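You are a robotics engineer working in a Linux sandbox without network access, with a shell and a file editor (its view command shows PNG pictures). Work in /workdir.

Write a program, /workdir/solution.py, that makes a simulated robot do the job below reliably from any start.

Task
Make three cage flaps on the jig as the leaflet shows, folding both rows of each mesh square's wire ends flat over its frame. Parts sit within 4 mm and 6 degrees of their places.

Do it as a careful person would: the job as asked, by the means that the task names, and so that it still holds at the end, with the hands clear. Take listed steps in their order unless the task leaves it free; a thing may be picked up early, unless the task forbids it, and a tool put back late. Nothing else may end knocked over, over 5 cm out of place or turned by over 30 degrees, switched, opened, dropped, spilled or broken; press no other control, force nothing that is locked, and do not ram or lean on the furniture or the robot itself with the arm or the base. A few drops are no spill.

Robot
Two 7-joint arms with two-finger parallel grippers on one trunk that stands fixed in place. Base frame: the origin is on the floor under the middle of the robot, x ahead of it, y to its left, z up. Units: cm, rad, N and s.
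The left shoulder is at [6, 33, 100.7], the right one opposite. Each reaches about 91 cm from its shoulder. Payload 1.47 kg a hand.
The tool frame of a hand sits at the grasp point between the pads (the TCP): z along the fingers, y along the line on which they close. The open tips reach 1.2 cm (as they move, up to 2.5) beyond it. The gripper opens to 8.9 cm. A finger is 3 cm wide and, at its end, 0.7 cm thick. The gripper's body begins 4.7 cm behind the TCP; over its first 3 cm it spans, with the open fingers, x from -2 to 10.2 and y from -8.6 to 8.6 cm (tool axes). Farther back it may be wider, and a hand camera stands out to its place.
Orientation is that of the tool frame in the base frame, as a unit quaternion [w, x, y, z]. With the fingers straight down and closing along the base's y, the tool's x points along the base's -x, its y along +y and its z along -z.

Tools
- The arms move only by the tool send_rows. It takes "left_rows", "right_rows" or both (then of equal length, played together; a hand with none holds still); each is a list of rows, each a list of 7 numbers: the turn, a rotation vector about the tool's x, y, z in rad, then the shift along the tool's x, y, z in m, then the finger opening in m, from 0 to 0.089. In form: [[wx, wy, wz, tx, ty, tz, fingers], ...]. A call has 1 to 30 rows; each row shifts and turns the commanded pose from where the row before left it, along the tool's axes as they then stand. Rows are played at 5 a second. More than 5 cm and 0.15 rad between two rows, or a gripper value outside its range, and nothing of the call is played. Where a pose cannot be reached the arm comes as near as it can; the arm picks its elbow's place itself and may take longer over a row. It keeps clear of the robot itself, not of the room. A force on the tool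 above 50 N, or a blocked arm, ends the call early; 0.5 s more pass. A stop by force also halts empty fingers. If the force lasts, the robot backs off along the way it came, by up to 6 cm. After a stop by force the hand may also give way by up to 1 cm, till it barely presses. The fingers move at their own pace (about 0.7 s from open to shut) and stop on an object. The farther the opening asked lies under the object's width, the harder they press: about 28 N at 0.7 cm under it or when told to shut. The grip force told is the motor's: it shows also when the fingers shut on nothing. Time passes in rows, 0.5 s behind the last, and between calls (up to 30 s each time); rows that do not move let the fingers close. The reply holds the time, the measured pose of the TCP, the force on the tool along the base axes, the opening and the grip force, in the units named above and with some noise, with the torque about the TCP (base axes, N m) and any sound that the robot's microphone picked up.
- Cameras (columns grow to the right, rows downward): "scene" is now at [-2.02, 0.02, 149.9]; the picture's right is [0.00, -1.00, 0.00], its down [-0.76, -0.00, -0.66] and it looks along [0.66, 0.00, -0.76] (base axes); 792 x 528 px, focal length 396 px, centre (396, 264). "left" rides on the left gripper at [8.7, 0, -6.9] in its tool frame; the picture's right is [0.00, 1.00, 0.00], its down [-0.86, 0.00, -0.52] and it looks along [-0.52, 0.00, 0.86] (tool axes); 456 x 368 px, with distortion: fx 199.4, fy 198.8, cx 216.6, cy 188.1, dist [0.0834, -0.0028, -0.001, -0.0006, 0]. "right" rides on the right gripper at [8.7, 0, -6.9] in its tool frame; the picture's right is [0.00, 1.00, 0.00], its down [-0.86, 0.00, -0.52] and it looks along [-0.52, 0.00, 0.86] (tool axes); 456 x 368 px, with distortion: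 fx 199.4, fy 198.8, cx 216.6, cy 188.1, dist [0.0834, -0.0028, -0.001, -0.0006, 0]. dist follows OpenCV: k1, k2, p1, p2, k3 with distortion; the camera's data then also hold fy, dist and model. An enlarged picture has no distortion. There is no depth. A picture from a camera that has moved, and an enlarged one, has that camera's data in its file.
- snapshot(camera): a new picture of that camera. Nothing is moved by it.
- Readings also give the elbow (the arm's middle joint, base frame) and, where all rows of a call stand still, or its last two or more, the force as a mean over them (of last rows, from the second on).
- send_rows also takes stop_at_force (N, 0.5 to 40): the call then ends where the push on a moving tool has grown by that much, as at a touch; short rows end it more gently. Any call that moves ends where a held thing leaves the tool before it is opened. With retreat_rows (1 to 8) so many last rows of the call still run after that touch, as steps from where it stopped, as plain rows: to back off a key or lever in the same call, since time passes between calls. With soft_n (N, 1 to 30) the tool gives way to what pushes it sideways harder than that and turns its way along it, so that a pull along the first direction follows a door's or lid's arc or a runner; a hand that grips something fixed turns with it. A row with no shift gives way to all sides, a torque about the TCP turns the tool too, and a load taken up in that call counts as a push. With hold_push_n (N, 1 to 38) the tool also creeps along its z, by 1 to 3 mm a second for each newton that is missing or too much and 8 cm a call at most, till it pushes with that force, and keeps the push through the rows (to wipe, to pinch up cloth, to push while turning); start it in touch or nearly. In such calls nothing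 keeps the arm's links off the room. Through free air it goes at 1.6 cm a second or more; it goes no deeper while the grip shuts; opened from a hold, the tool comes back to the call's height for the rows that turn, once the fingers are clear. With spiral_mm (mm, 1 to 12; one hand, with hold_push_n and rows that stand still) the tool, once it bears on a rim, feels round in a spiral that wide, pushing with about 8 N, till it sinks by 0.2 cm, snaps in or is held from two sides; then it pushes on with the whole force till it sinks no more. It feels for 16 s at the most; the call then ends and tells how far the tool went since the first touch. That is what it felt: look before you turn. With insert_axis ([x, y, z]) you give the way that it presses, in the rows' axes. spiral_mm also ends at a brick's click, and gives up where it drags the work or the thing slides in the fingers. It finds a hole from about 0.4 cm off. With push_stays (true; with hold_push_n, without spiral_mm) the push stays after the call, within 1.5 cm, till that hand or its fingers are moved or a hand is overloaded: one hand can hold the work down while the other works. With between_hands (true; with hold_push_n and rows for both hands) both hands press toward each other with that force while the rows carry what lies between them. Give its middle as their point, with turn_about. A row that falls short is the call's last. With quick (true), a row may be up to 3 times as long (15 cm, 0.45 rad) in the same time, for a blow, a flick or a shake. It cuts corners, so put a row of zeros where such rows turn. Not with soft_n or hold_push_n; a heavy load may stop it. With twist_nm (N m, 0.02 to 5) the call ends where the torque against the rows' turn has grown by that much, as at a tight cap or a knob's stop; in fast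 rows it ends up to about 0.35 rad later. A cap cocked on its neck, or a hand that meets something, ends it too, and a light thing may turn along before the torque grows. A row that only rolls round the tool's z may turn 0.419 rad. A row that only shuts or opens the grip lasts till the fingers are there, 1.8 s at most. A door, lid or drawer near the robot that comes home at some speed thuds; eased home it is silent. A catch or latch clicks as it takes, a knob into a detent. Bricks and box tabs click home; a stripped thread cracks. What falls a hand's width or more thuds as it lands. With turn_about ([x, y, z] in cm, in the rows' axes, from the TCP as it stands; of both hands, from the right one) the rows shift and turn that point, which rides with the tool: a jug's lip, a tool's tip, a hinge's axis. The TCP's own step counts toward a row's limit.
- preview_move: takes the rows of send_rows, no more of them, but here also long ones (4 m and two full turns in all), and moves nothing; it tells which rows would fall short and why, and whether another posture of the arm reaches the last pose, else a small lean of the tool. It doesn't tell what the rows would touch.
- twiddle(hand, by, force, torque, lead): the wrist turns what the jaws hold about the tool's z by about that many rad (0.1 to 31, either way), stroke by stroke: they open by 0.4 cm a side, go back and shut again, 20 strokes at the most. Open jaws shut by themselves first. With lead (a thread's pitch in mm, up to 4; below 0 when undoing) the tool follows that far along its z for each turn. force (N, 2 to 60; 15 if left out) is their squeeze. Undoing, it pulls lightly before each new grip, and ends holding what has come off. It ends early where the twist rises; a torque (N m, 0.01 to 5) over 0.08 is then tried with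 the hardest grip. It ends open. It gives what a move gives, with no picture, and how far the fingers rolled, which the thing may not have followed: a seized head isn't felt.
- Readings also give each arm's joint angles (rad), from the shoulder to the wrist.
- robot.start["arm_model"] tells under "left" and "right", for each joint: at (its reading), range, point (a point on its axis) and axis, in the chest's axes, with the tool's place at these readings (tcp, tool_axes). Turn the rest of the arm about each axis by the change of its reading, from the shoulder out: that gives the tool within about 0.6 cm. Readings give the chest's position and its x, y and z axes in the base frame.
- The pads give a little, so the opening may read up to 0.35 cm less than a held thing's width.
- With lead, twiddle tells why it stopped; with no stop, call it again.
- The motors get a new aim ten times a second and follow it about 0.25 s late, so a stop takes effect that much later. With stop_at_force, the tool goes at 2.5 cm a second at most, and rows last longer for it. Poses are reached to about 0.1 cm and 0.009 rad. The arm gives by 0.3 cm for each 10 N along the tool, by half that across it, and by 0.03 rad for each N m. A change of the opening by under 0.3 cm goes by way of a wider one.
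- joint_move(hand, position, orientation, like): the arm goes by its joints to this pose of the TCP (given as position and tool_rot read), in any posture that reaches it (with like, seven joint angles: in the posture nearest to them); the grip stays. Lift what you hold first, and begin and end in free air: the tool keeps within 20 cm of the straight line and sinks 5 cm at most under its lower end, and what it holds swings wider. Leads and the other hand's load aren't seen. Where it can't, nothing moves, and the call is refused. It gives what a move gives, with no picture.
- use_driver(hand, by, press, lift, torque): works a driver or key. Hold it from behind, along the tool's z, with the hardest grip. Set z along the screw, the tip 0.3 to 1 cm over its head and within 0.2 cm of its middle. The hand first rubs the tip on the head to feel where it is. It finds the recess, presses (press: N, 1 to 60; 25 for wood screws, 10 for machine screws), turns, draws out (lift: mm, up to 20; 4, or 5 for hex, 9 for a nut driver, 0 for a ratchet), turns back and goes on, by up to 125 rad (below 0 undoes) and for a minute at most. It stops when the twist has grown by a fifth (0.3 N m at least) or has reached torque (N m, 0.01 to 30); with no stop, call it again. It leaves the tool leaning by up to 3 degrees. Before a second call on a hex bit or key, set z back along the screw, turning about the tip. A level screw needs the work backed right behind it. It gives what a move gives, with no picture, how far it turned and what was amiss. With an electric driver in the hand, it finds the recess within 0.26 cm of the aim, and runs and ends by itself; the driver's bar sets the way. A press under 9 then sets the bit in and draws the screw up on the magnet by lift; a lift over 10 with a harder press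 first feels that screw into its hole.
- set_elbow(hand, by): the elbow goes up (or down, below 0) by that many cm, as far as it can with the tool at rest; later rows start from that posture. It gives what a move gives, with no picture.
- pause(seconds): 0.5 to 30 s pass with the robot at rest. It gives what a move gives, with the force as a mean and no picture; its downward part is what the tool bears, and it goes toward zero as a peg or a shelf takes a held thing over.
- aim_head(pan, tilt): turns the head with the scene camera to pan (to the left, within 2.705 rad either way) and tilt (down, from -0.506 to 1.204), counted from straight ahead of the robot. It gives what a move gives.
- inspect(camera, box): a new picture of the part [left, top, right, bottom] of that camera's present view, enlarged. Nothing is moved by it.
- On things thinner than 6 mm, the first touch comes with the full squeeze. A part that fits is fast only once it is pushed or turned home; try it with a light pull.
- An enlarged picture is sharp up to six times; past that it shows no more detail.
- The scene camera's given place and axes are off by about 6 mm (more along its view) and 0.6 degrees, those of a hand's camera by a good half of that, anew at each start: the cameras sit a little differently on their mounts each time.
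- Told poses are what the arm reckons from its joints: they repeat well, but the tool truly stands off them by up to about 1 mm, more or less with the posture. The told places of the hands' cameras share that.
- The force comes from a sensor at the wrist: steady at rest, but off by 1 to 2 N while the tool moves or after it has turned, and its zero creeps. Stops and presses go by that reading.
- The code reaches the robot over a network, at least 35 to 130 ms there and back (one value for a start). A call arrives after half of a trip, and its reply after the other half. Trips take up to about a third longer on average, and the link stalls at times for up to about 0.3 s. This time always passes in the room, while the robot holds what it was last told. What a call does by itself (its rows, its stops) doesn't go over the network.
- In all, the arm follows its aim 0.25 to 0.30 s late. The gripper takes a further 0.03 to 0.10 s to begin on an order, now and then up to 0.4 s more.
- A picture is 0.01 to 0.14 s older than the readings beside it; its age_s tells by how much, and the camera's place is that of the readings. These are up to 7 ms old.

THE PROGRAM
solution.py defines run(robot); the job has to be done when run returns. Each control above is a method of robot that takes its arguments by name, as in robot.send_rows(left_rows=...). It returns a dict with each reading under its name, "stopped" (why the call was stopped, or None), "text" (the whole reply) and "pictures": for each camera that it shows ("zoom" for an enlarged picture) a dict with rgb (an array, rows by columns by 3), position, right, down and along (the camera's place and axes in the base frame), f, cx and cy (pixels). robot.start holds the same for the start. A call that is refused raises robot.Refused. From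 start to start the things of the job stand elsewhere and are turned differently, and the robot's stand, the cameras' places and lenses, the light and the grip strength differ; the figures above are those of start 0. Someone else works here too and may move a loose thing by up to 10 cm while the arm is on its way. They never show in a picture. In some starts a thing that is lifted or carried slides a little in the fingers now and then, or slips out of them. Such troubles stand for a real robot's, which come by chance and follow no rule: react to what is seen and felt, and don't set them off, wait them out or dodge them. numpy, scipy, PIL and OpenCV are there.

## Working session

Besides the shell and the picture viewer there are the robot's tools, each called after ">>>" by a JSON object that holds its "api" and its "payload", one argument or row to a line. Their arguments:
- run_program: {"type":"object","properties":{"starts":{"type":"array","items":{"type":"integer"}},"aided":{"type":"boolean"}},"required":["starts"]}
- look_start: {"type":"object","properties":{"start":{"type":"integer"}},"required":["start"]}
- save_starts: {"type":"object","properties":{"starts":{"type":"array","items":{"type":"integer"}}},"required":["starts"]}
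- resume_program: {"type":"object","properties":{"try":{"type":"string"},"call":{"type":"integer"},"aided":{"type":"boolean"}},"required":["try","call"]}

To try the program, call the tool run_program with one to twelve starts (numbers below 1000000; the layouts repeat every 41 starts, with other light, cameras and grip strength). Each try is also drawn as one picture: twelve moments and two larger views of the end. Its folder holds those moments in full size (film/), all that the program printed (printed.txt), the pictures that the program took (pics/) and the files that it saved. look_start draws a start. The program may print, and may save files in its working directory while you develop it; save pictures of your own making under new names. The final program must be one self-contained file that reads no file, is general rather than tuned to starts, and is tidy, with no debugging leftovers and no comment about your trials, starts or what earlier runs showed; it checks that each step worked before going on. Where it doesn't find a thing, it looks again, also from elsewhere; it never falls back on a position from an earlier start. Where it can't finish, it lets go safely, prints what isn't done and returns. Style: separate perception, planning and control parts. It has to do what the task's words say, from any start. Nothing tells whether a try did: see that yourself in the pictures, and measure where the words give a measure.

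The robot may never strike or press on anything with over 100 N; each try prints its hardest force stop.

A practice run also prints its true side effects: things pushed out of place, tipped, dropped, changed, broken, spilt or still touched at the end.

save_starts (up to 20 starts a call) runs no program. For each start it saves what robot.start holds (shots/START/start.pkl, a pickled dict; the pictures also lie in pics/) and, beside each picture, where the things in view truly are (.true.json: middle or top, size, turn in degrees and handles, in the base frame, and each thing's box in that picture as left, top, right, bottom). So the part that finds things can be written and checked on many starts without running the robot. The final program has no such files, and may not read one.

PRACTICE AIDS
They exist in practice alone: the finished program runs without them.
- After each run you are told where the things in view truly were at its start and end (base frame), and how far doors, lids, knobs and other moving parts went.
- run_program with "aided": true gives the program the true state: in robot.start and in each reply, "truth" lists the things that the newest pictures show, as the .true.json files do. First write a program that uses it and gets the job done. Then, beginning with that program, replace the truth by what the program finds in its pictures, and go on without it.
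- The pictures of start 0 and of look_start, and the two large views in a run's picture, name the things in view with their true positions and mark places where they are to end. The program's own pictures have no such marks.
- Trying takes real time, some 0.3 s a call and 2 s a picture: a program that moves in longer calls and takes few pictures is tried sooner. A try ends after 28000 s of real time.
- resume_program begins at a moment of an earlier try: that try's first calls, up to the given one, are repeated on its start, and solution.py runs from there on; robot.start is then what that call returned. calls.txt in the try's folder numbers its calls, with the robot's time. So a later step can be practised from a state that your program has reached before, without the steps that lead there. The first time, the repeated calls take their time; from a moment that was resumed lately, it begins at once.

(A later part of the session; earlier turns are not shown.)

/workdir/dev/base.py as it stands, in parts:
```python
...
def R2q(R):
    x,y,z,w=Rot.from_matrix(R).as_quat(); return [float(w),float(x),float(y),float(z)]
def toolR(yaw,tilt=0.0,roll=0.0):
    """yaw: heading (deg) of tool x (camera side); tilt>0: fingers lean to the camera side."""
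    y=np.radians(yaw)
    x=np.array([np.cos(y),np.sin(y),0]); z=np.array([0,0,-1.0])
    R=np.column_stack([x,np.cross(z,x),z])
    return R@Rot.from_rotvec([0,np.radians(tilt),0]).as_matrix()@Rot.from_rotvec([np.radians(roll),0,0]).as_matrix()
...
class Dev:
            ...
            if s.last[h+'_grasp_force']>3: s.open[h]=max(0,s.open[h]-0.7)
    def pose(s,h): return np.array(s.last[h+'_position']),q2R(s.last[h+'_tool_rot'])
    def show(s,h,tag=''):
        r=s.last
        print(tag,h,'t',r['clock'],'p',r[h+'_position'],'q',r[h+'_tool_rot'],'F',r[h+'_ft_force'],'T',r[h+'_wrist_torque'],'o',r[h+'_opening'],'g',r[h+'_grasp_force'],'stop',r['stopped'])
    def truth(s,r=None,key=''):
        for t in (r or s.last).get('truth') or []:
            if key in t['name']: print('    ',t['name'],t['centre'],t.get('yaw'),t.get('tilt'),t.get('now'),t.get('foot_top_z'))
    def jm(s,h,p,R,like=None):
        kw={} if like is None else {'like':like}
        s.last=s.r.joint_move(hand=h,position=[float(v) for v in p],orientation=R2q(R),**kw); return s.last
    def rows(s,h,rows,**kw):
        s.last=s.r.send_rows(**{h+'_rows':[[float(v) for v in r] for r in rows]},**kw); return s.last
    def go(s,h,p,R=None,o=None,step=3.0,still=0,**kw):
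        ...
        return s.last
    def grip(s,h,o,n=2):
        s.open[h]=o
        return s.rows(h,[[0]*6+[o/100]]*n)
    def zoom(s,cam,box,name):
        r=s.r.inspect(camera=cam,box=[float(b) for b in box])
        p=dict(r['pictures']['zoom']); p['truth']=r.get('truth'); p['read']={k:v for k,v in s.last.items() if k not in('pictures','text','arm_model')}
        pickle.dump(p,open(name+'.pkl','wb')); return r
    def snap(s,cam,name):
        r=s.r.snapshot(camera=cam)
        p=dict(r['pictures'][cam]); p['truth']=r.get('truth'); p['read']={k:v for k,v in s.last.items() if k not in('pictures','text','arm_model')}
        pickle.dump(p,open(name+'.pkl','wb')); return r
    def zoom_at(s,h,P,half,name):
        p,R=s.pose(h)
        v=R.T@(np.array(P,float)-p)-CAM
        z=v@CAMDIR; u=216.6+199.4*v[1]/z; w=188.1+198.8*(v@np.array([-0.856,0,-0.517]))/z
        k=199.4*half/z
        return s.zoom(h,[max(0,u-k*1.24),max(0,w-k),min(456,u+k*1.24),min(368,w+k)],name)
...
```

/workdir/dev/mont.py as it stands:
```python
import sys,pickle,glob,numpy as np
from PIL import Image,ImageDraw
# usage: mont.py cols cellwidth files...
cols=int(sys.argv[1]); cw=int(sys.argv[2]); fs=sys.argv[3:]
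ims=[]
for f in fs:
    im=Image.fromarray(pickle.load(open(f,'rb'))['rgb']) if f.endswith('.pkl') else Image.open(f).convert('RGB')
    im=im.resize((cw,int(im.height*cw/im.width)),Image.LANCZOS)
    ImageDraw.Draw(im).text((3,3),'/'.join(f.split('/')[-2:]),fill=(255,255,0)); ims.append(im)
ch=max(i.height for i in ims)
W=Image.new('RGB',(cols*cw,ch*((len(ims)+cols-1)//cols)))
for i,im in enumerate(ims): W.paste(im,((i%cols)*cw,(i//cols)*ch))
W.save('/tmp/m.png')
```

View /tmp/m.png

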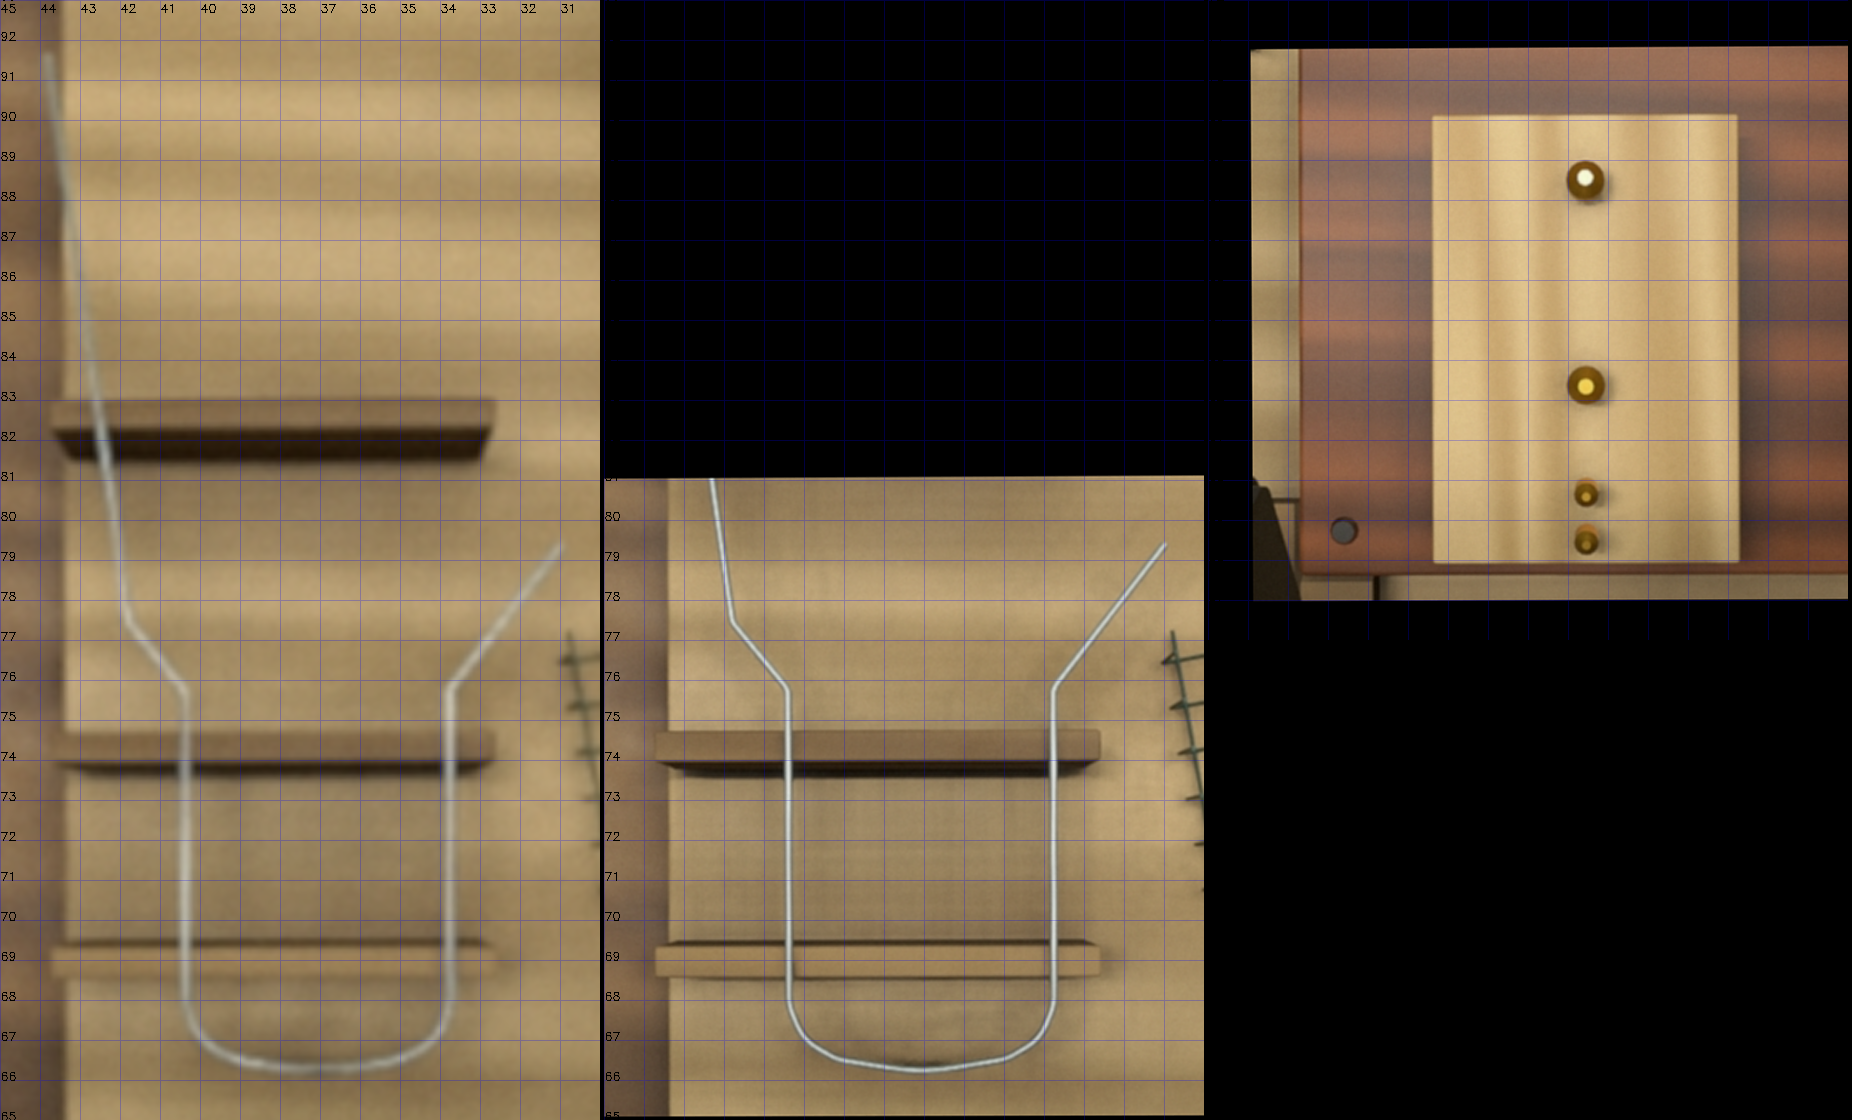

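```bash
cd /workdir; cat >> dev/base.py <<'E'
def tip(o): return 1.2+np.sqrt(5.5**2-(o/2-0.9)**2)-4.204
E
cat > dev/e2.py <<'E'
def run(robot):
    d=Dev(robot); h='left'
    R=toolR(26); M=np.array([58.6,30.9,75.2])
    d.jm(h,[55,20,84],toolR(0)); d.show(h,'jm')
    for i in range(3): d.grip(h,8.9,1); d.show(h,'still')
    for i in range(2): d.go(h,[55,20,84],toolR(0)); d.show(h,'corr')
    d.go(h,[54,18,78],toolR(0),o=7.3,still=2); d.show(h,'pre')
    d.go(h,[54,18,78],toolR(0),o=7.3,still=2); d.show(h,'pre')
    r=d.go(h,[54,18,76.5],toolR(0),step=0.1,stop_at_force=3); d.show(h,'touch'); print(r['text'][-600:])
    for i in range(2): d.grip(h,7.3,2); d.show(h,'still')
    for i in range(4): d.rows(h,[[0,0,0,0,0,0.0005,0.073],[0]*6+[0.073],[0]*6+[0.073]]); d.show(h,'push')
    for i in range(8): d.rows(h,[[0,0,0,0,0,-0.0005,0.073],[0]*6+[0.073],[0]*6+[0.073]]); d.show(h,'pull')
    d.go(h,[54,18,82],toolR(0),o=8.5)
    d.go(h,M+[0,0,5],R); d.go(h,M+[0,0,5],R); d.show(h,'above')
    d.go(h,M+[0,0,tip(7.3)+0.12],R,step=0.5); d.show(h,'down')
    d.snap(h,'g0')
    for o in (7.6,7.25,6.9):
        d.grip(h,o,3); d.show(h,f'grip{o}')
        r=d.zoom(h,[110,120,330,300],f'g{o}'); d.truth(r,'row')
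    d.go(h,M+[0,0,8],R,step=1); d.show(h,'lift')
    r=d.zoom(h,[110,120,330,300],'lift'); d.truth(r)
    r=d.zoom('scene',[250,210,350,290],'s')
E
cat dev/base.py dev/e2.py > solution.py
```

```text
(no output)
```

>>> {"api": "run_program", "payload": {
  "starts": [4],
  "aided": true
}}

```text
start 4: the program ran to its end; ended at 41 s after 37 calls; force stops 0; side effects: fl mesh0 is still touched; fl mesh0 row a is still touched; fl mesh0 row b is still touched; picture: runs/004_start4/film.png
truly, at the start (base frame, cm): pronged mesh square middle [58.6, 30.9, 75.4], turned -64.0 degrees; bent flap frame middle [79.1, 37.3, 77.3], turned -90.0 degrees; pronged mesh square middle [74.5, 26.2, 75.4], turned 100.0 degrees; bent flap frame middle [79.1, -25.7, 77.3], turned -90.0 degrees; pronged mesh square middle [54.3, -36.5, 75.4], turned 5.0 degrees; bent flap frame middle [79.1, -37.4, 77.3], turned -90.0 degrees; flap jig middle [68.5, 0.7, 77.1], turned -90.0 degrees
truly, at the end (base frame, cm): pronged mesh square middle [58.6, 30.8, 81.7], turned -64.0 degrees; bent flap frame middle [79.1, 37.3, 77.3], turned -90.0 degrees; pronged mesh square middle [74.5, 26.2, 75.4], turned 100.0 degrees; bent flap frame middle [79.1, -25.7, 77.3], turned -90.0 degrees; pronged mesh square middle [54.3, -36.5, 75.4], turned 5.0 degrees; bent flap frame middle [79.1, -37.4, 77.3], turned -90.0 degrees; row of wire ends middle [60.2, 27.6, 82.4], turned to -0.0 degrees (shut -30.0, open 105.0); row of wire ends middle [57.1, 34.1, 82.4], turned to -0.0 degrees (shut -30.0, open 105.0); row of wire ends middle [73.9, 29.7, 76.1], turned to 0.0 degrees (shut -30.0, open 105.0); row of wire ends middle [75.1, 22.7, 76.1], turned to -0.0 degrees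 (shut -30.0, open 105.0); flap jig middle [68.5, 0.7, 77.1], turned -90.0 degrees; cage flap job board middle [78.5, 0.0, 75.6], turned -90.0 degrees
truly, parts that move: row of wire ends turns from -30 (shut) to 105 (open) degrees: -0 at the start, -0 to -0 on the way, -0 at the end; row of wire ends turns from -30 (shut) to 105 (open) degrees: 0 at the start, 0 to 0 on the way, -0 at the end; row of wire ends turns from -30 (shut) to 105 (open) degrees: 0 at the start, 0 to 0 on the way, 0 at the end; row of wire ends turns from -30 (shut) to 105 (open) degrees: -0 at the start, -0 to -0 on the way, -0 at the end; row of wire ends turns from -30 (shut) to 105 (open) degrees: -0 at the start, -0 to -0 on the way, -0 at the end; row of wire ends turns from -30 (shut) to 105 (open) degrees: -0 at the start, -0 to -0 on the way, -0 at the end
.02, 0.0] o 7.28 g 0.4 stop None
pull left t 27.0 p [54.06, 17.99, 77.08] q [0.0, 1.0, 0.001, 0.0] F [-0.1, 0.0, 0.2] T [-0.01, -0.01, 0.0] o 7.28 g 0.2 stop None
pull left t 28.2 p [54.06, 17.99, 77.08] q [0.0, 1.0, 0.001, 0.0] F [0.0, 0.0, 0.2] T [-0.01, 0.01, 0.0] o 7.28 g 0.0 stop None
pull left t 29.4 p [54.05, 17.97, 77.18] q [0.0, 1.0, 0.001, 0.0] F [0.2, 0.3, 0.1] T [-0.05, 0.04, 0.0] o 7.28 g 0.0 stop None
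above left t 32.8 p [58.63, 30.97, 80.24] q [0.0, 0.974, 0.225, -0.001] F [0.0, 0.0, 0.1] T [0.0, -0.01, 0.0] o 8.49 g 0.1 stop None
down left t 34.8 p [58.55, 30.88, 76.93] q [0.001, 0.974, 0.225, 0.002] F [0.0, 0.1, -0.4] T [-0.01, 0.0, 0.01] o 8.49 g 0.0 stop None
grip7.6 left t 36.2 p [58.55, 30.9, 76.96] q [-0.001, 0.974, 0.225, 0.002] F [0.0, -0.1, 0.0] T [0.01, 0.01, 0.01] o 7.6 g 0.1 stop None
     row of wire ends [57.0, 34.1, 76.1] None None 0.0 None
     row of wire ends [60.2, 27.7, 76.1] None None -0.0 None
     row of wire ends [73.9, 29.7, 76.1] None None 0.0 None
grip7.25 left t 37.5 p [58.55, 30.9, 76.97] q [-0.001, 0.974, 0.225, 0.002] F [0.0, -0.2, 0.1] T [0.02, 0.01, 0.01] o 7.35 g 1.0 stop None
     row of wire ends [60.2, 27.7, 76.1] None None -0.0 None
     row of wire ends [57.0, 34.1, 76.1] None None 0.0 None
     row of wire ends [73.9, 29.7, 76.1] None None 0.0 None
grip6.9 left t 38.9 p [58.55, 30.9, 76.98] q [-0.001, 0.974, 0.225, 0.002] F [-0.1, -0.2, 0.4] T [0.01, -0.02, 0.01] o 7.35 g 15.2 stop None
     row of wire ends [60.2, 27.7, 76.1] None None -0.0 None
     row of wire ends [57.0, 34.1, 76.1] None None -0.0 None
     row of wire ends [73.9, 29.7, 76.1] None None 0.0 None
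lift left t 41.0 p [58.6, 30.82, 83.32] q [-0.002, 0.974, 0.225, 0.0] F [0.0, -0.2, -0.2] T [0.02, 0.01, 0.0] o 7.35 g 15.0 stop None
     pronged mesh square [58.6, 30.8, 81.8] -64.0 0 None [81.5, 82.0]
     bent flap frame [79.1, 37.3, 77.3] -90.0 0 None [77.2, 77.4]
     pronged mesh square [74.5, 26.2, 75.4] 100.0 0 None [75.2, 75.7]
     bent flap frame [79.1, -25.7, 77.3] -90.0 0 None [77.1, 77.5]
     pronged mesh square [54.3, -36.5, 75.4] 5.0 0 None [75.2, 75.7]
     bent flap frame [79.1, -37.4, 77.3] -90.0 0 None [77.2, 77.4]
     row of wire ends [60.2, 27.6, 82.4] None None -0.0 None
     row of wire ends [57.1, 34.1, 82.5] None None -0.0 None
     row of wire ends [73.9, 29.7, 76.1] None None 0.0 None
     flap jig [68.5, 0.7, 77.1] -90.0 0 None [75.2, 79.1]
     cage flap job board [78.5, 0.0, 75.6] -90.0 0 None [74.0, 77.2]
```

```bash
cd /workdir; head -36 runs/004_start4/printed.txt | cut -c1-200; python3 dev/mont.py 2 800 runs/004_start4/{g0,g7.6,lift,s}.pkl
```

```text
jm left t 2.9 p [55.03, 19.93, 84.01] q [0.0, 1.0, -0.002, -0.001] F [0.8, 1.3, 1.0] T [-0.18, 0.11, -0.05] o 8.87 g 0.1 stop None
still left t 3.9 p [55.01, 20.0, 84.04] q [0.0, 1.0, 0.0, -0.001] F [0.7, 1.2, 0.9] T [-0.18, 0.1, -0.04] o 8.87 g 0.1 stop None
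still left t 4.7 p [55.01, 20.0, 84.03] q [0.0, 1.0, 0.0, -0.001] F [0.8, 1.2, 0.8] T [-0.17, 0.12, -0.04] o 8.87 g 0.0 stop None
still left t 5.5 p [55.01, 20.0, 84.03] q [0.0, 1.0, 0.0, -0.001] F [0.8, 1.2, 0.9] T [-0.18, 0.12, -0.04] o 8.87 g 0.0 stop None
corr left t 6.2 p [55.01, 20.0, 84.03] q [0.0, 1.0, 0.0, -0.001] F [0.9, 1.3, 0.8] T [-0.19, 0.12, -0.04] o 8.87 g 0.1 stop None
corr left t 7.0 p [54.99, 19.96, 83.92] q [0.0, 1.0, 0.0, 0.003] F [0.6, 1.2, 0.8] T [-0.18, 0.09, -0.04] o 8.87 g 0.0 stop None
pre left t 8.6 p [53.94, 18.06, 78.0] q [0.0, 1.0, 0.001, 0.0] F [0.7, 1.2, 0.9] T [-0.18, 0.1, -0.04] o 7.28 g 0.1 stop None
pre left t 9.8 p [54.05, 17.96, 78.02] q [0.0, 1.0, 0.001, 0.0] F [0.8, 1.2, 0.8] T [-0.17, 0.11, -0.04] o 7.28 g 0.1 stop None
touch left t 13.2 p [54.04, 17.99, 76.97] q [0.0, 1.0, 0.001, 0.0] F [0.1, 0.1, 0.4] T [-0.01, 0.04, 0.0] o 7.28 g 0.4 stop stopped in row 14 (left hand): the force on the tool changed by as much as w
1, 0.0, 1.0, 0.0]
right_ft_force: [-0.2, -0.2, 0.2]
right_wrist_torque: [0.03, -0.04, 0.0]
right_opening: 8.87
right_grasp_force: 0.0
right_joint angles: [1.489, -0.424, -0.888, 2.053, -0.332, 1.375, -2.429]
right_elbow: [9.3, -42.31, 128.81]
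left joints allow a turn about the tool's z of: [4.014, -3.491]
chest position: [0.01, -0.01, 100.7]
chest axes: [[1.0, 0.0, 0.0], [0.0, 1.0, 0.0], [0.0, 0.0, 1.0]]
head pan, tilt: [0.026, 0.864]
stopped in row 14 (left hand): the force on the tool changed by as much as was asked; the commanded pose now lies on the row's line, as far along as the tool got
still left t 14.1 p [54.04, 17.99, 76.97] q [0.0, 1.0, 0.001, 0.0] F [0.0, 0.2, 0.3] T [-0.03, 0.01, 0.0] o 7.28 g 0.0 stop None
still left t 15.1 p [54.04, 17.98, 76.97] q [0.0, 1.0, 0.001, 0.0] F [0.2, 0.1, 0.2] T [-0.02, 0.03, 0.0] o 7.28 g 0.0 stop None
push left t 16.3 p [54.05, 17.98, 76.97] q [0.0, 1.0, 0.001, 0.0] F [-0.5, 0.4, 2.6] T [-0.02, 0.05, -0.02] o 7.28 g 0.0 stop None
push left t 17.5 p [54.05, 17.98, 76.97] q [0.0, 1.0, 0.001, 0.0] F [-0.3, 0.4, 2.6] T [-0.02, 0.06, -0.01] o 7.28 g 0.1 stop None
push left t 18.7 p [54.05, 17.98, 76.97] q [0.0, 1.0, 0.001, 0.0] F [-0.4, 0.4, 2.5] T [-0.02, 0.05, -0.01] o 7.28 g 0.2 stop None
push left t 19.9 p [54.05, 17.97, 76.96] q [-0.001, 1.0, 0.001, 0.0] F [-1.6, 0.7, 4.7] T [0.0, 0.05, 0.0] o 7.32 g 0.5 stop None
pull left t 21.1 p [54.05, 17.97, 76.96] q [0.0, 1.0, 0.001, 0.0] F [-1.6, 0.6, 4.9] T [0.0, 0.06, 0.02] o 7.32 g 1.1 stop None
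pull left t 22.3 p [54.05, 17.98, 76.96] q [0.0, 1.0, 0.001, 0.0] F [-1.0, 0.6, 3.1] T [-0.02, 0.02, -0.01] o 7.32 g 0.3 stop None
pull left t 23.5 p [54.05, 17.98, 76.96] q [0.0, 1.0, 0.001, 0.0] F [-0.8, 0.4, 3.2] T [0.0, 0.04, -0.01] o 7.32 g 0.3 stop None
pull left t 24.6 p [54.05, 17.98, 76.97] q [0.0, 1.0, 0.001, 0.0] F [0.1, 0.1, 0.6] T [-0.03, 0.02, 0.0] o 7.28 g 0.1 stop None
pull left t 25.8 p [54.05, 17.98, 76.97] q [0.0, 1.0, 0.001, 0.0] F [-0.1, 0.2, 0.4] T [-0.04, 0.02, 0.0] o 7.28 g 0.4 stop None
pull left t 27.0 p [54.06, 17.99, 77.08] q [0.0, 1.0, 0.001, 0.0] F [-0.1, 0.0, 0.2] T [-0.01, -0.01, 0.0] o 7.28 g 0.2 stop None
pull left t 28.2 p [54.06, 17.99, 77.08] q [0.0, 1.0, 0.001, 0.0] F [0.0, 0.0, 0.2] T [-0.01, 0.01, 0.0] o 7.28 g 0.0 stop None
pull left t 29.4 p [54.05, 17.97, 77.18] q [0.0, 1.0, 0.001, 0.0] F [0.2, 0.3, 0.1] T [-0.05, 0.04, 0.0] o 7.28 g 0.0 stop None
above left t 32.8 p [58.63, 30.97, 80.24] q [0.0, 0.974, 0.225, -0.001] F [0.0, 0.0, 0.1] T [0.0, -0.01, 0.0] o 8.49 g 0.1 stop None
```

View /tmp/m.png

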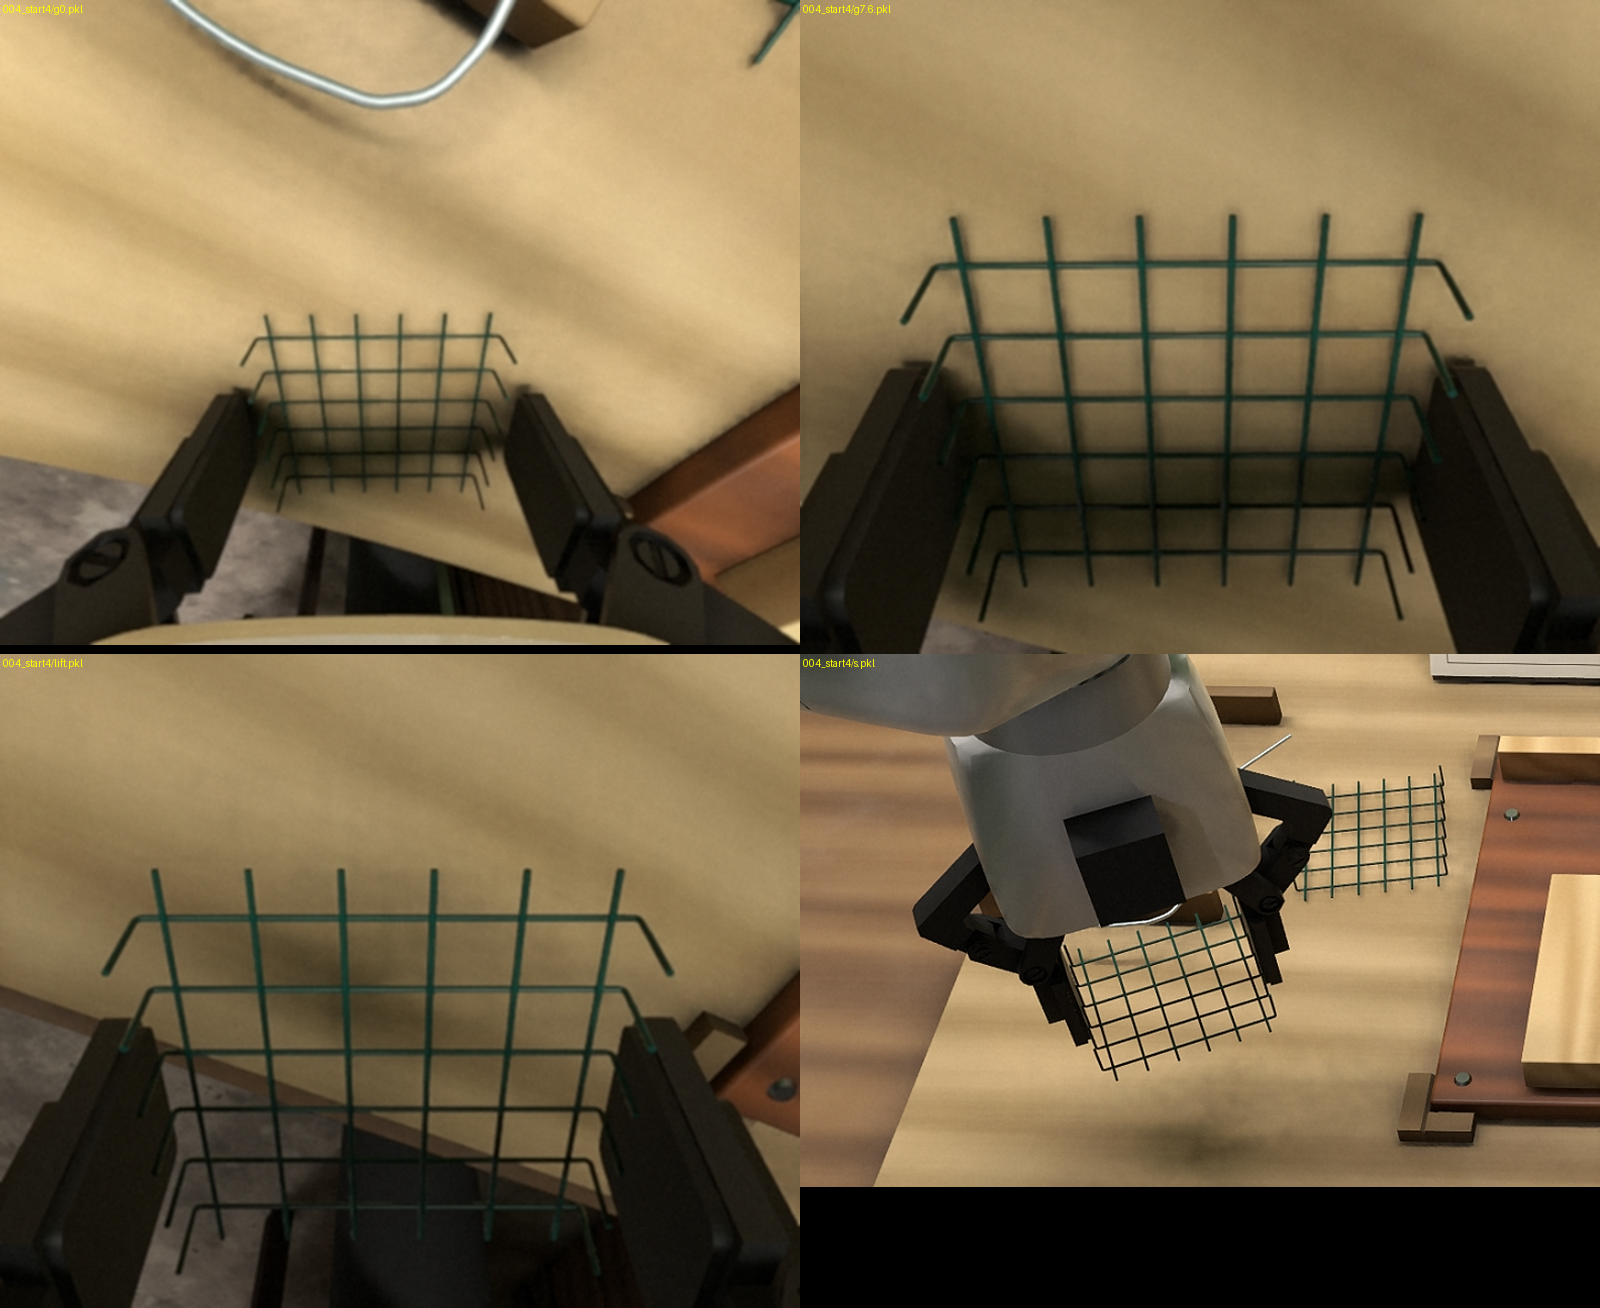

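```bash
cd /workdir; python3 - <<'E'
s=open('dev/base.py').read()
s=s.replace("""    def pose(s,h): return""","""        s.C={h:s.pose(h) for h in s.open}
    def pose(s,h): return""")
s=s.replace("orientation=R2q(R),**kw); return s.last","orientation=R2q(R),**kw); s.C[h]=(np.array(p,float),R); return s.last")
a=s.index("    def go("); b=s.index("    def grip(")
s=s[:a]+'''    def path(s,h,pts,**kw):
        """pts: list of (p,R,o)"""
        for i in range(0,len(pts),30):
            p0,R0=s.C[h]; rows=[]; pp,RR=p0,R0
            for p,R,o in pts[i:i+30]:
                p=np.array(p,float)
                rows.append(list(Rot.from_matrix(RR.T@R).as_rotvec())+list(RR.T@(p-pp)/100)+[o/100]); pp,RR=p,R
            s.rows(h,rows,**kw); s.open[h]=o; s.C[h]=(pp,RR)
            if s.last['stopped']:
                m,Rm=s.pose(h); d=pp-p0
                if np.linalg.norm(d)>1e-6 and 'lies on the row' in s.last['text']:
                    d=d/np.linalg.norm(d); s.C[h]=(p0+d*((m-p0)@d),RR)
                else: s.C[h]=(m,Rm)
                break
        return s.last
    def go(s,h,p,R=None,o=None,step=3.0,still=0,fine=0.25,**kw):
        p0,R0=s.C[h]; p=np.array(p,float)
        if R is None: R=R0
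        if o is None: o=s.open[h]
        w=Rot.from_matrix(R0.T@R).as_rotvec(); d=p-p0; L=np.linalg.norm(d)
        tail=[]
        if fine and L>2*fine and step>fine: tail=[(p,R,o)]; d=d*(L-fine)/L
        n=int(max(1,np.ceil(np.linalg.norm(d)/step),np.ceil(np.linalg.norm(w)/0.12)))
        pts=[(p0+d*(i+1)/n,R0@Rot.from_rotvec(w*(i+1)/n).as_matrix(),o) for i in range(n)]+tail+[(p,R,o)]*still
        return s.path(h,pts,**kw)
'''+s[b:]
s=s.replace("'q',r[h+'_tool_rot'],","'err',s.pose(h)[0]-s.C[h][0],np.degrees(Rot.from_matrix(s.C[h][1].T@s.pose(h)[1]).as_rotvec()).round(2),").replace("'stop',r['stopped'])","'stop',(r['stopped'] or '')[:60])")
open('dev/base.py','w').write(s)
E
cat > dev/e3.py <<'E'
def near(r,P,rad=12):
    for t in r.get('truth') or []:
        if np.linalg.norm(np.array(t['centre'][:2])-P[:2])<rad: print('    ',t['name'],t['centre'],t.get('yaw'),t.get('tilt'),t.get('now'),t.get('foot_top_z'))
def run(robot):
    d=Dev(robot); h='left'; d.open[h]=6.9
    R=toolR(0); B=np.array([64.95,12.4,78.2])
    d.jm(h,B+[0,0,6],R); d.show(h,'jm')
    d.go(h,B+[0,0,3.3],R); d.show(h,'hover')
    r=d.zoom(h,[110,120,330,300],'m0'); near(r,B,3)
    d.go(h,B+[0,0,1.5],R,step=0.15,stop_at_force=4); d.show(h,'down')
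    r=d.zoom(h,[110,120,330,300],'m1'); near(r,B,3)
    d.grip(h,8.2,2)
    d.go(h,B+[0,0,6],R); d.show(h,'up')
    r=d.zoom_at(h,B,5,'m2'); near(r,B,5)
    F=np.array([66.2,36.98,77.3]); g=5.5
    d.go(h,F+[g,0,7],R,o=4.0); d.show(h,'overF')
    d.snap(h,'f0')
    d.go(h,F+[g,0,tip(5.2)-0.4],R,step=1); d.show(h,'inF')
    for o in (4.9,5.3,5.7):
        d.grip(h,o,3); d.show(h,f'grip{o}')
    r=d.zoom(h,[90,100,350,320],'f1'); d.truth(r,'frame')
    d.go(h,F+[g,0,7],R,step=1); d.show(h,'lift')
    r=d.zoom(h,[90,100,350,320],'f2'); d.truth(r,'frame')
    A=np.array([59.27,12.4,78.5])
    d.go(h,A+[g,0,6],R); d.show(h,'over')
    d.go(h,A+[g,0,3.3],R,step=1); d.show(h,'hover')
    r=d.zoom(h,[90,100,350,320],'f3'); d.truth(r,'frame')
    r=d.zoom('scene',[320,220,390,290],'s')
E
cat dev/base.py dev/e3.py > solution.py
```

```text
(no output)
```

>>> {"api": "resume_program", "payload": {
  "try": "004_start4",
  "call": 35,
  "aided": true
}}

```text
start 4: the program ran to its end; ended at 63 s after 21 calls; force stops 0; side effects: fl frame0 is still touched; picture: runs/005_start4/film.png
truly, at the start (base frame, cm): pronged mesh square middle [58.6, 30.9, 75.4], turned -64.0 degrees; bent flap frame middle [79.1, 37.3, 77.3], turned -90.0 degrees; pronged mesh square middle [74.5, 26.2, 75.4], turned 100.0 degrees; bent flap frame middle [79.1, -25.7, 77.3], turned -90.0 degrees; pronged mesh square middle [54.3, -36.5, 75.4], turned 5.0 degrees; bent flap frame middle [79.1, -37.4, 77.3], turned -90.0 degrees; flap jig middle [68.5, 0.7, 77.1], turned -90.0 degrees
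truly, at the end (base frame, cm): pronged mesh square middle [65.0, 12.4, 78.4], turned -90.0 degrees; bent flap frame middle [72.2, 12.7, 80.0], turned -90.0 degrees; pronged mesh square middle [74.5, 26.2, 75.4], turned 100.0 degrees; bent flap frame middle [79.1, -25.7, 77.3], turned -90.0 degrees; pronged mesh square middle [54.3, -36.5, 75.4], turned 5.0 degrees; bent flap frame middle [79.1, -37.4, 77.3], turned -90.0 degrees; row of wire ends middle [65.0, 8.8, 79.1], turned to -0.0 degrees (shut -30.0, open 105.0); row of wire ends middle [65.0, 16.0, 79.1], turned to -0.0 degrees (shut -30.0, open 105.0); flap jig middle [68.5, 0.7, 77.1], turned -90.0 degrees; row of wire ends middle [75.1, 22.7, 76.1], turned to -0.0 degrees (shut -30.0, open 105.0); cage flap job board middle [78.5, 0.0, 75.6], turned -90.0 degrees; row of wire ends middle [73.9, 29.7, 76.1], turned to 0.0 degrees (shut -30.0, open 105.0); leaflet middle [95.8, 4.0, 88.5], turned -90.0 degrees
truly, parts that move: row of wire ends turns from -30 (shut) to 105 (open) degrees: -0 at the start, -0 to -0 on the way, -0 at the end; row of wire ends turns from -30 (shut) to 105 (open) degrees: -0 at the start, -0 to -0 on the way, -0 at the end; row of wire ends turns from -30 (shut) to 105 (open) degrees: -0 at the start, -0 to -0 on the way, -0 at the end; row of wire ends turns from -30 (shut) to 105 (open) degrees: -0 at the start, -0 to -0 on the way, -0 at the end; row of wire ends turns from -30 (shut) to 105 (open) degrees: -0 at the start, -0 to -0 on the way, -0 at the end; row of wire ends turns from -30 (shut) to 105 (open) degrees: -0 at the start, -0 to -0 on the way, -0 at the end; row of wire ends turns from -30 (shut) to 105 (open) degrees: 0 at the start, 0 to 0 on the way, 0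 at the end; row of wire ends turns from -30 (shut) to 105 (open) degrees: -0 at the start, -0 to -0 on the way, -0 at the end
88, 12.38, 81.42] err [-0.07 -0.02 -0.08] [ 0.11  0.   -0.23] F [0.0, 0.0, -0.2] T [0.0, 0.01, 0.01] o 7.35 g 15.2 stop 
     pronged mesh square [64.9, 12.4, 79.9] -90.0 0 None [79.6, 80.1]
down left t 45.9 p [65.0, 12.4, 80.54] err [0.05 0.   0.  ] [ 0.11  0.11 -0.23] F [-0.4, 0.4, 0.8] T [0.0, -0.02, 0.01] o 7.35 g 15.4 stop stopped in row 10 (left hand): the force on the tool changed
     pronged mesh square [65.1, 12.4, 79.0] -90.0 0 None [78.7, 79.2]
up left t 48.3 p [64.97, 12.43, 84.21] err [0.02 0.03 0.01] [ 0.    0.11 -0.23] F [0.0, 0.0, 0.0] T [0.01, 0.0, -0.01] o 8.15 g 0.1 stop 
     pronged mesh square [65.0, 12.4, 78.4] -90.0 0 None [78.2, 78.7]
     row of wire ends [65.0, 8.8, 79.1] None None -0.0 None
     row of wire ends [65.0, 16.0, 79.1] None None -0.0 None
overF left t 51.0 p [71.73, 36.99, 84.29] err [ 0.03  0.01 -0.01] [0. 0. 0.] F [-0.1, 0.0, 0.0] T [0.01, -0.01, -0.01] o 3.97 g 0.1 stop 
inF left t 52.8 p [71.64, 36.97, 79.1] err [-0.06  -0.01  -0.027] [0. 0. 0.] F [0.1, 0.0, -0.1] T [0.01, 0.01, 0.0] o 3.97 g 0.1 stop 
grip4.9 left t 54.2 p [71.65, 36.97, 79.1] err [-0.05  -0.01  -0.027] [0. 0. 0.] F [0.1, 0.3, -0.1] T [-0.05, 0.02, 0.0] o 4.87 g 0.0 stop 
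grip5.3 left t 55.4 p [71.65, 36.97, 79.1] err [-0.05  -0.01  -0.027] [0. 0. 0.] F [-0.1, 0.2, -0.1] T [-0.03, -0.01, 0.0] o 5.21 g 0.1 stop 
grip5.7 left t 56.6 p [71.65, 36.97, 79.09] err [-0.05  -0.01  -0.037] [0. 0. 0.] F [0.0, 0.1, -0.1] T [-0.02, 0.0, 0.0] o 5.67 g 0.0 stop 
     bent flap frame [79.1, 37.2, 77.4] -90.0 0 None [77.3, 77.6]
     bent flap frame [79.1, -25.7, 77.3] -90.0 0 None [77.1, 77.5]
     bent flap frame [79.1, -37.4, 77.3] -90.0 0 None [77.2, 77.4]
lift left t 58.5 p [71.69, 36.95, 84.3] err [-0.01 -0.03  0.  ] [0. 0. 0.] F [0.0, 0.0, -0.7] T [-0.01, 0.01, -0.01] o 5.67 g 0.0 stop 
     bent flap frame [79.1, 37.2, 82.6] -90.0 0 None [82.5, 82.8]
     bent flap frame [79.1, -25.7, 77.3] -90.0 0 None [77.1, 77.5]
     bent flap frame [79.1, -37.4, 77.3] -90.0 0 None [77.2, 77.4]
over left t 61.3 p [64.71, 12.35, 84.45] err [-0.06 -0.05 -0.05] [0.11 0.   0.  ] F [-0.1, 0.0, -0.1] T [0.0, 0.0, 0.0] o 5.67 g 0.0 stop 
hover left t 62.7 p [64.8, 12.38, 81.72] err [ 0.03 -0.02 -0.08] [0.11 0.   0.  ] F [0.1, 0.1, 0.3] T [-0.01, 0.02, 0.0] o 5.67 g 0.1 stop 
     bent flap frame [72.2, 12.7, 80.0] -90.0 0 None [79.9, 80.2]
     bent flap frame [79.1, -25.7, 77.3] -90.0 0 None [77.1, 77.5]
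     bent flap frame [79.1, -37.4, 77.3] -90.0 0 None [77.2, 77.4]
```

```bash
cd /workdir; python3 dev/mont.py 3 600 runs/005_start4/{m1,m2,f1,f2,f3,s}.pkl
```

```text
(no output)
```

View /tmp/m.png

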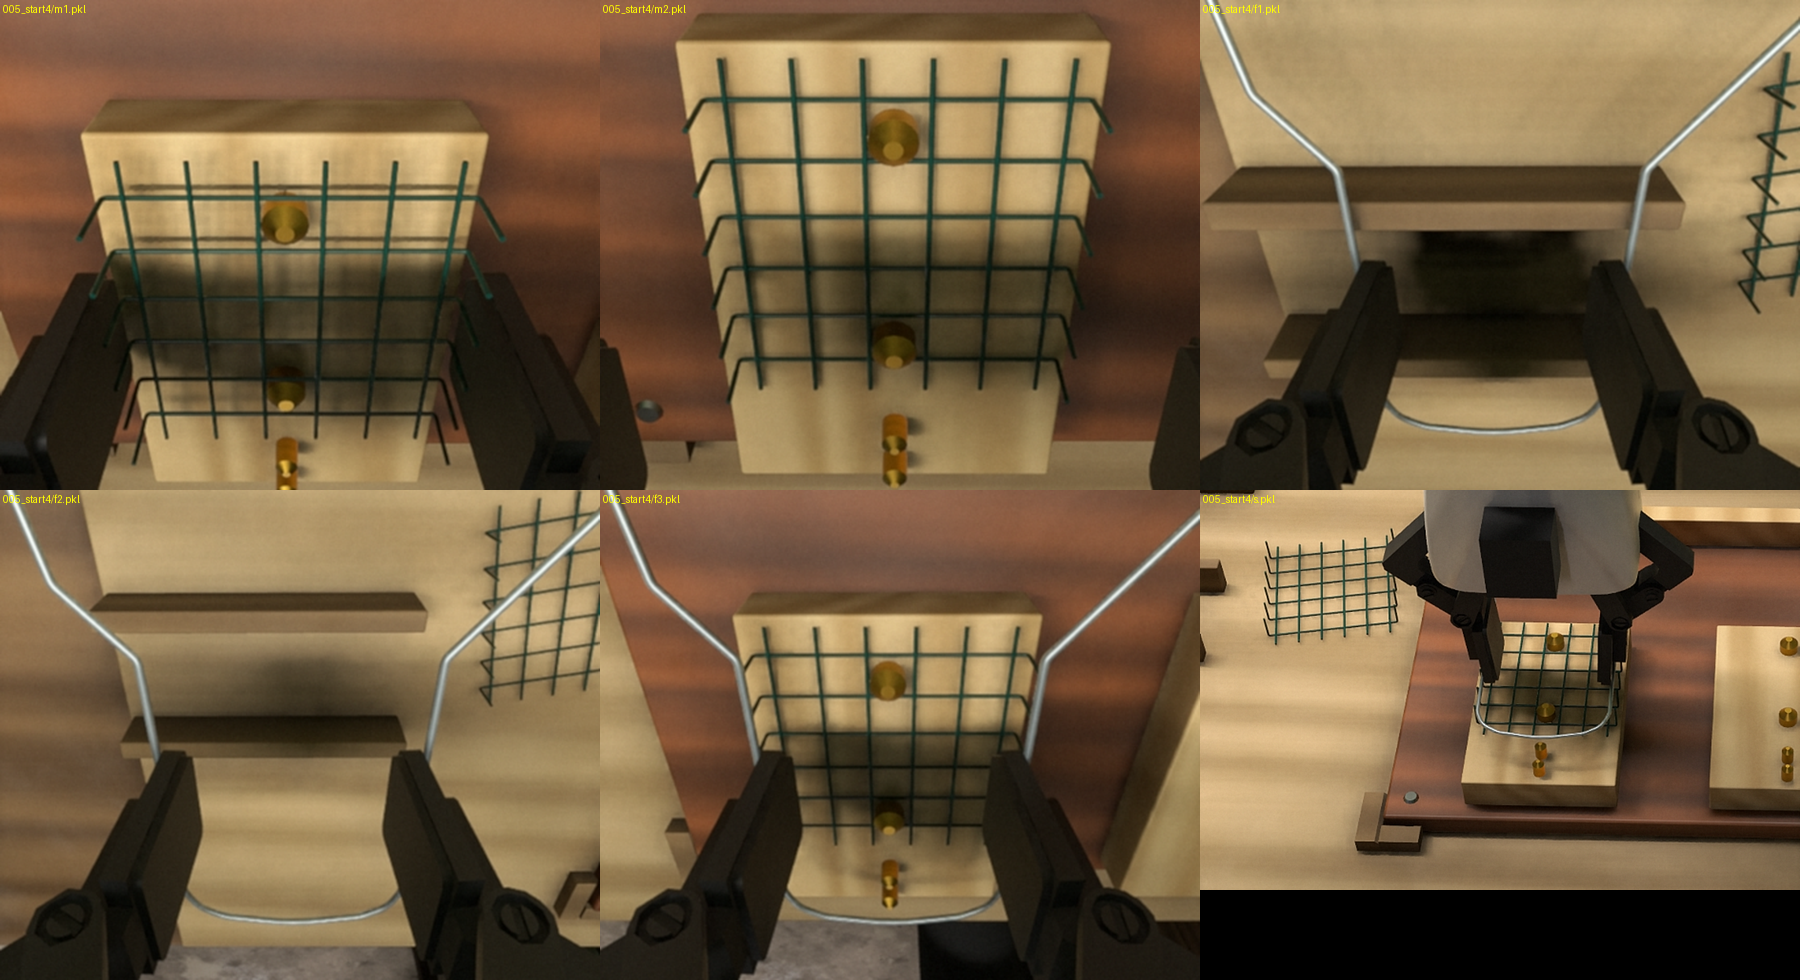

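```bash
cd /workdir; tail -5 runs/005_start4/calls.txt; sed -n 1,3p dev/e3.py >> dev/base.py; cat > dev/e4.py <<'E'
def run(robot):
    d=Dev(robot); h='left'; d.open[h]=5.7
    R=toolR(0); B=np.array([64.95,12.4,78.2])
    A=np.array([59.27,12.4,78.5]); g=5.5
    d.go(h,A+[g,0,1.5],R,step=0.12,stop_at_force=3); d.show(h,'down')
    r=d.zoom(h,[90,100,350,320],'f4'); near(r,B,8)
    d.grip(h,4.8,2); d.show(h,'let')
    d.go(h,B+[0,0,6],R,step=1); d.show(h,'up')
    d.grip(h,8.4,2)
    r=d.zoom_at(h,B,5,'f5'); near(r,B,8)
    H=0.85
    d.go(h,B+[0,0,H+tip(8.4)],R,step=1); d.show(h,'beside')
    for o in (7.4,7.0,6.6,6.2,5.8,5.4):
        d.path(h,[(B+[0,0,H+tip(o)],R,o)]*3); d.show(h,f'fold{o}')
        r=d.zoom(h,[110,120,330,300],f'k{o}'); near(r,B,8)
    d.go(h,B+[0,0,0.2+tip(5.4)],R,step=0.12,stop_at_force=20); d.show(h,'press')
    r=d.zoom(h,[110,120,330,300],f'p0'); near(r,B,8)
    d.go(h,B+[0,0,6],R,step=1); d.show(h,'up')
    d.grip(h,8.9,2)
    r=d.zoom_at(h,B,5,'p1'); near(r,B,8)
    r=d.zoom('scene',[320,220,390,290],'s')
E
cat dev/base.py dev/e4.py > solution.py
```

```text
52 58.5 s inspect
53 61.3 s send_rows
54 62.7 s send_rows
55 62.8 s inspect
56 62.9 s inspect
```

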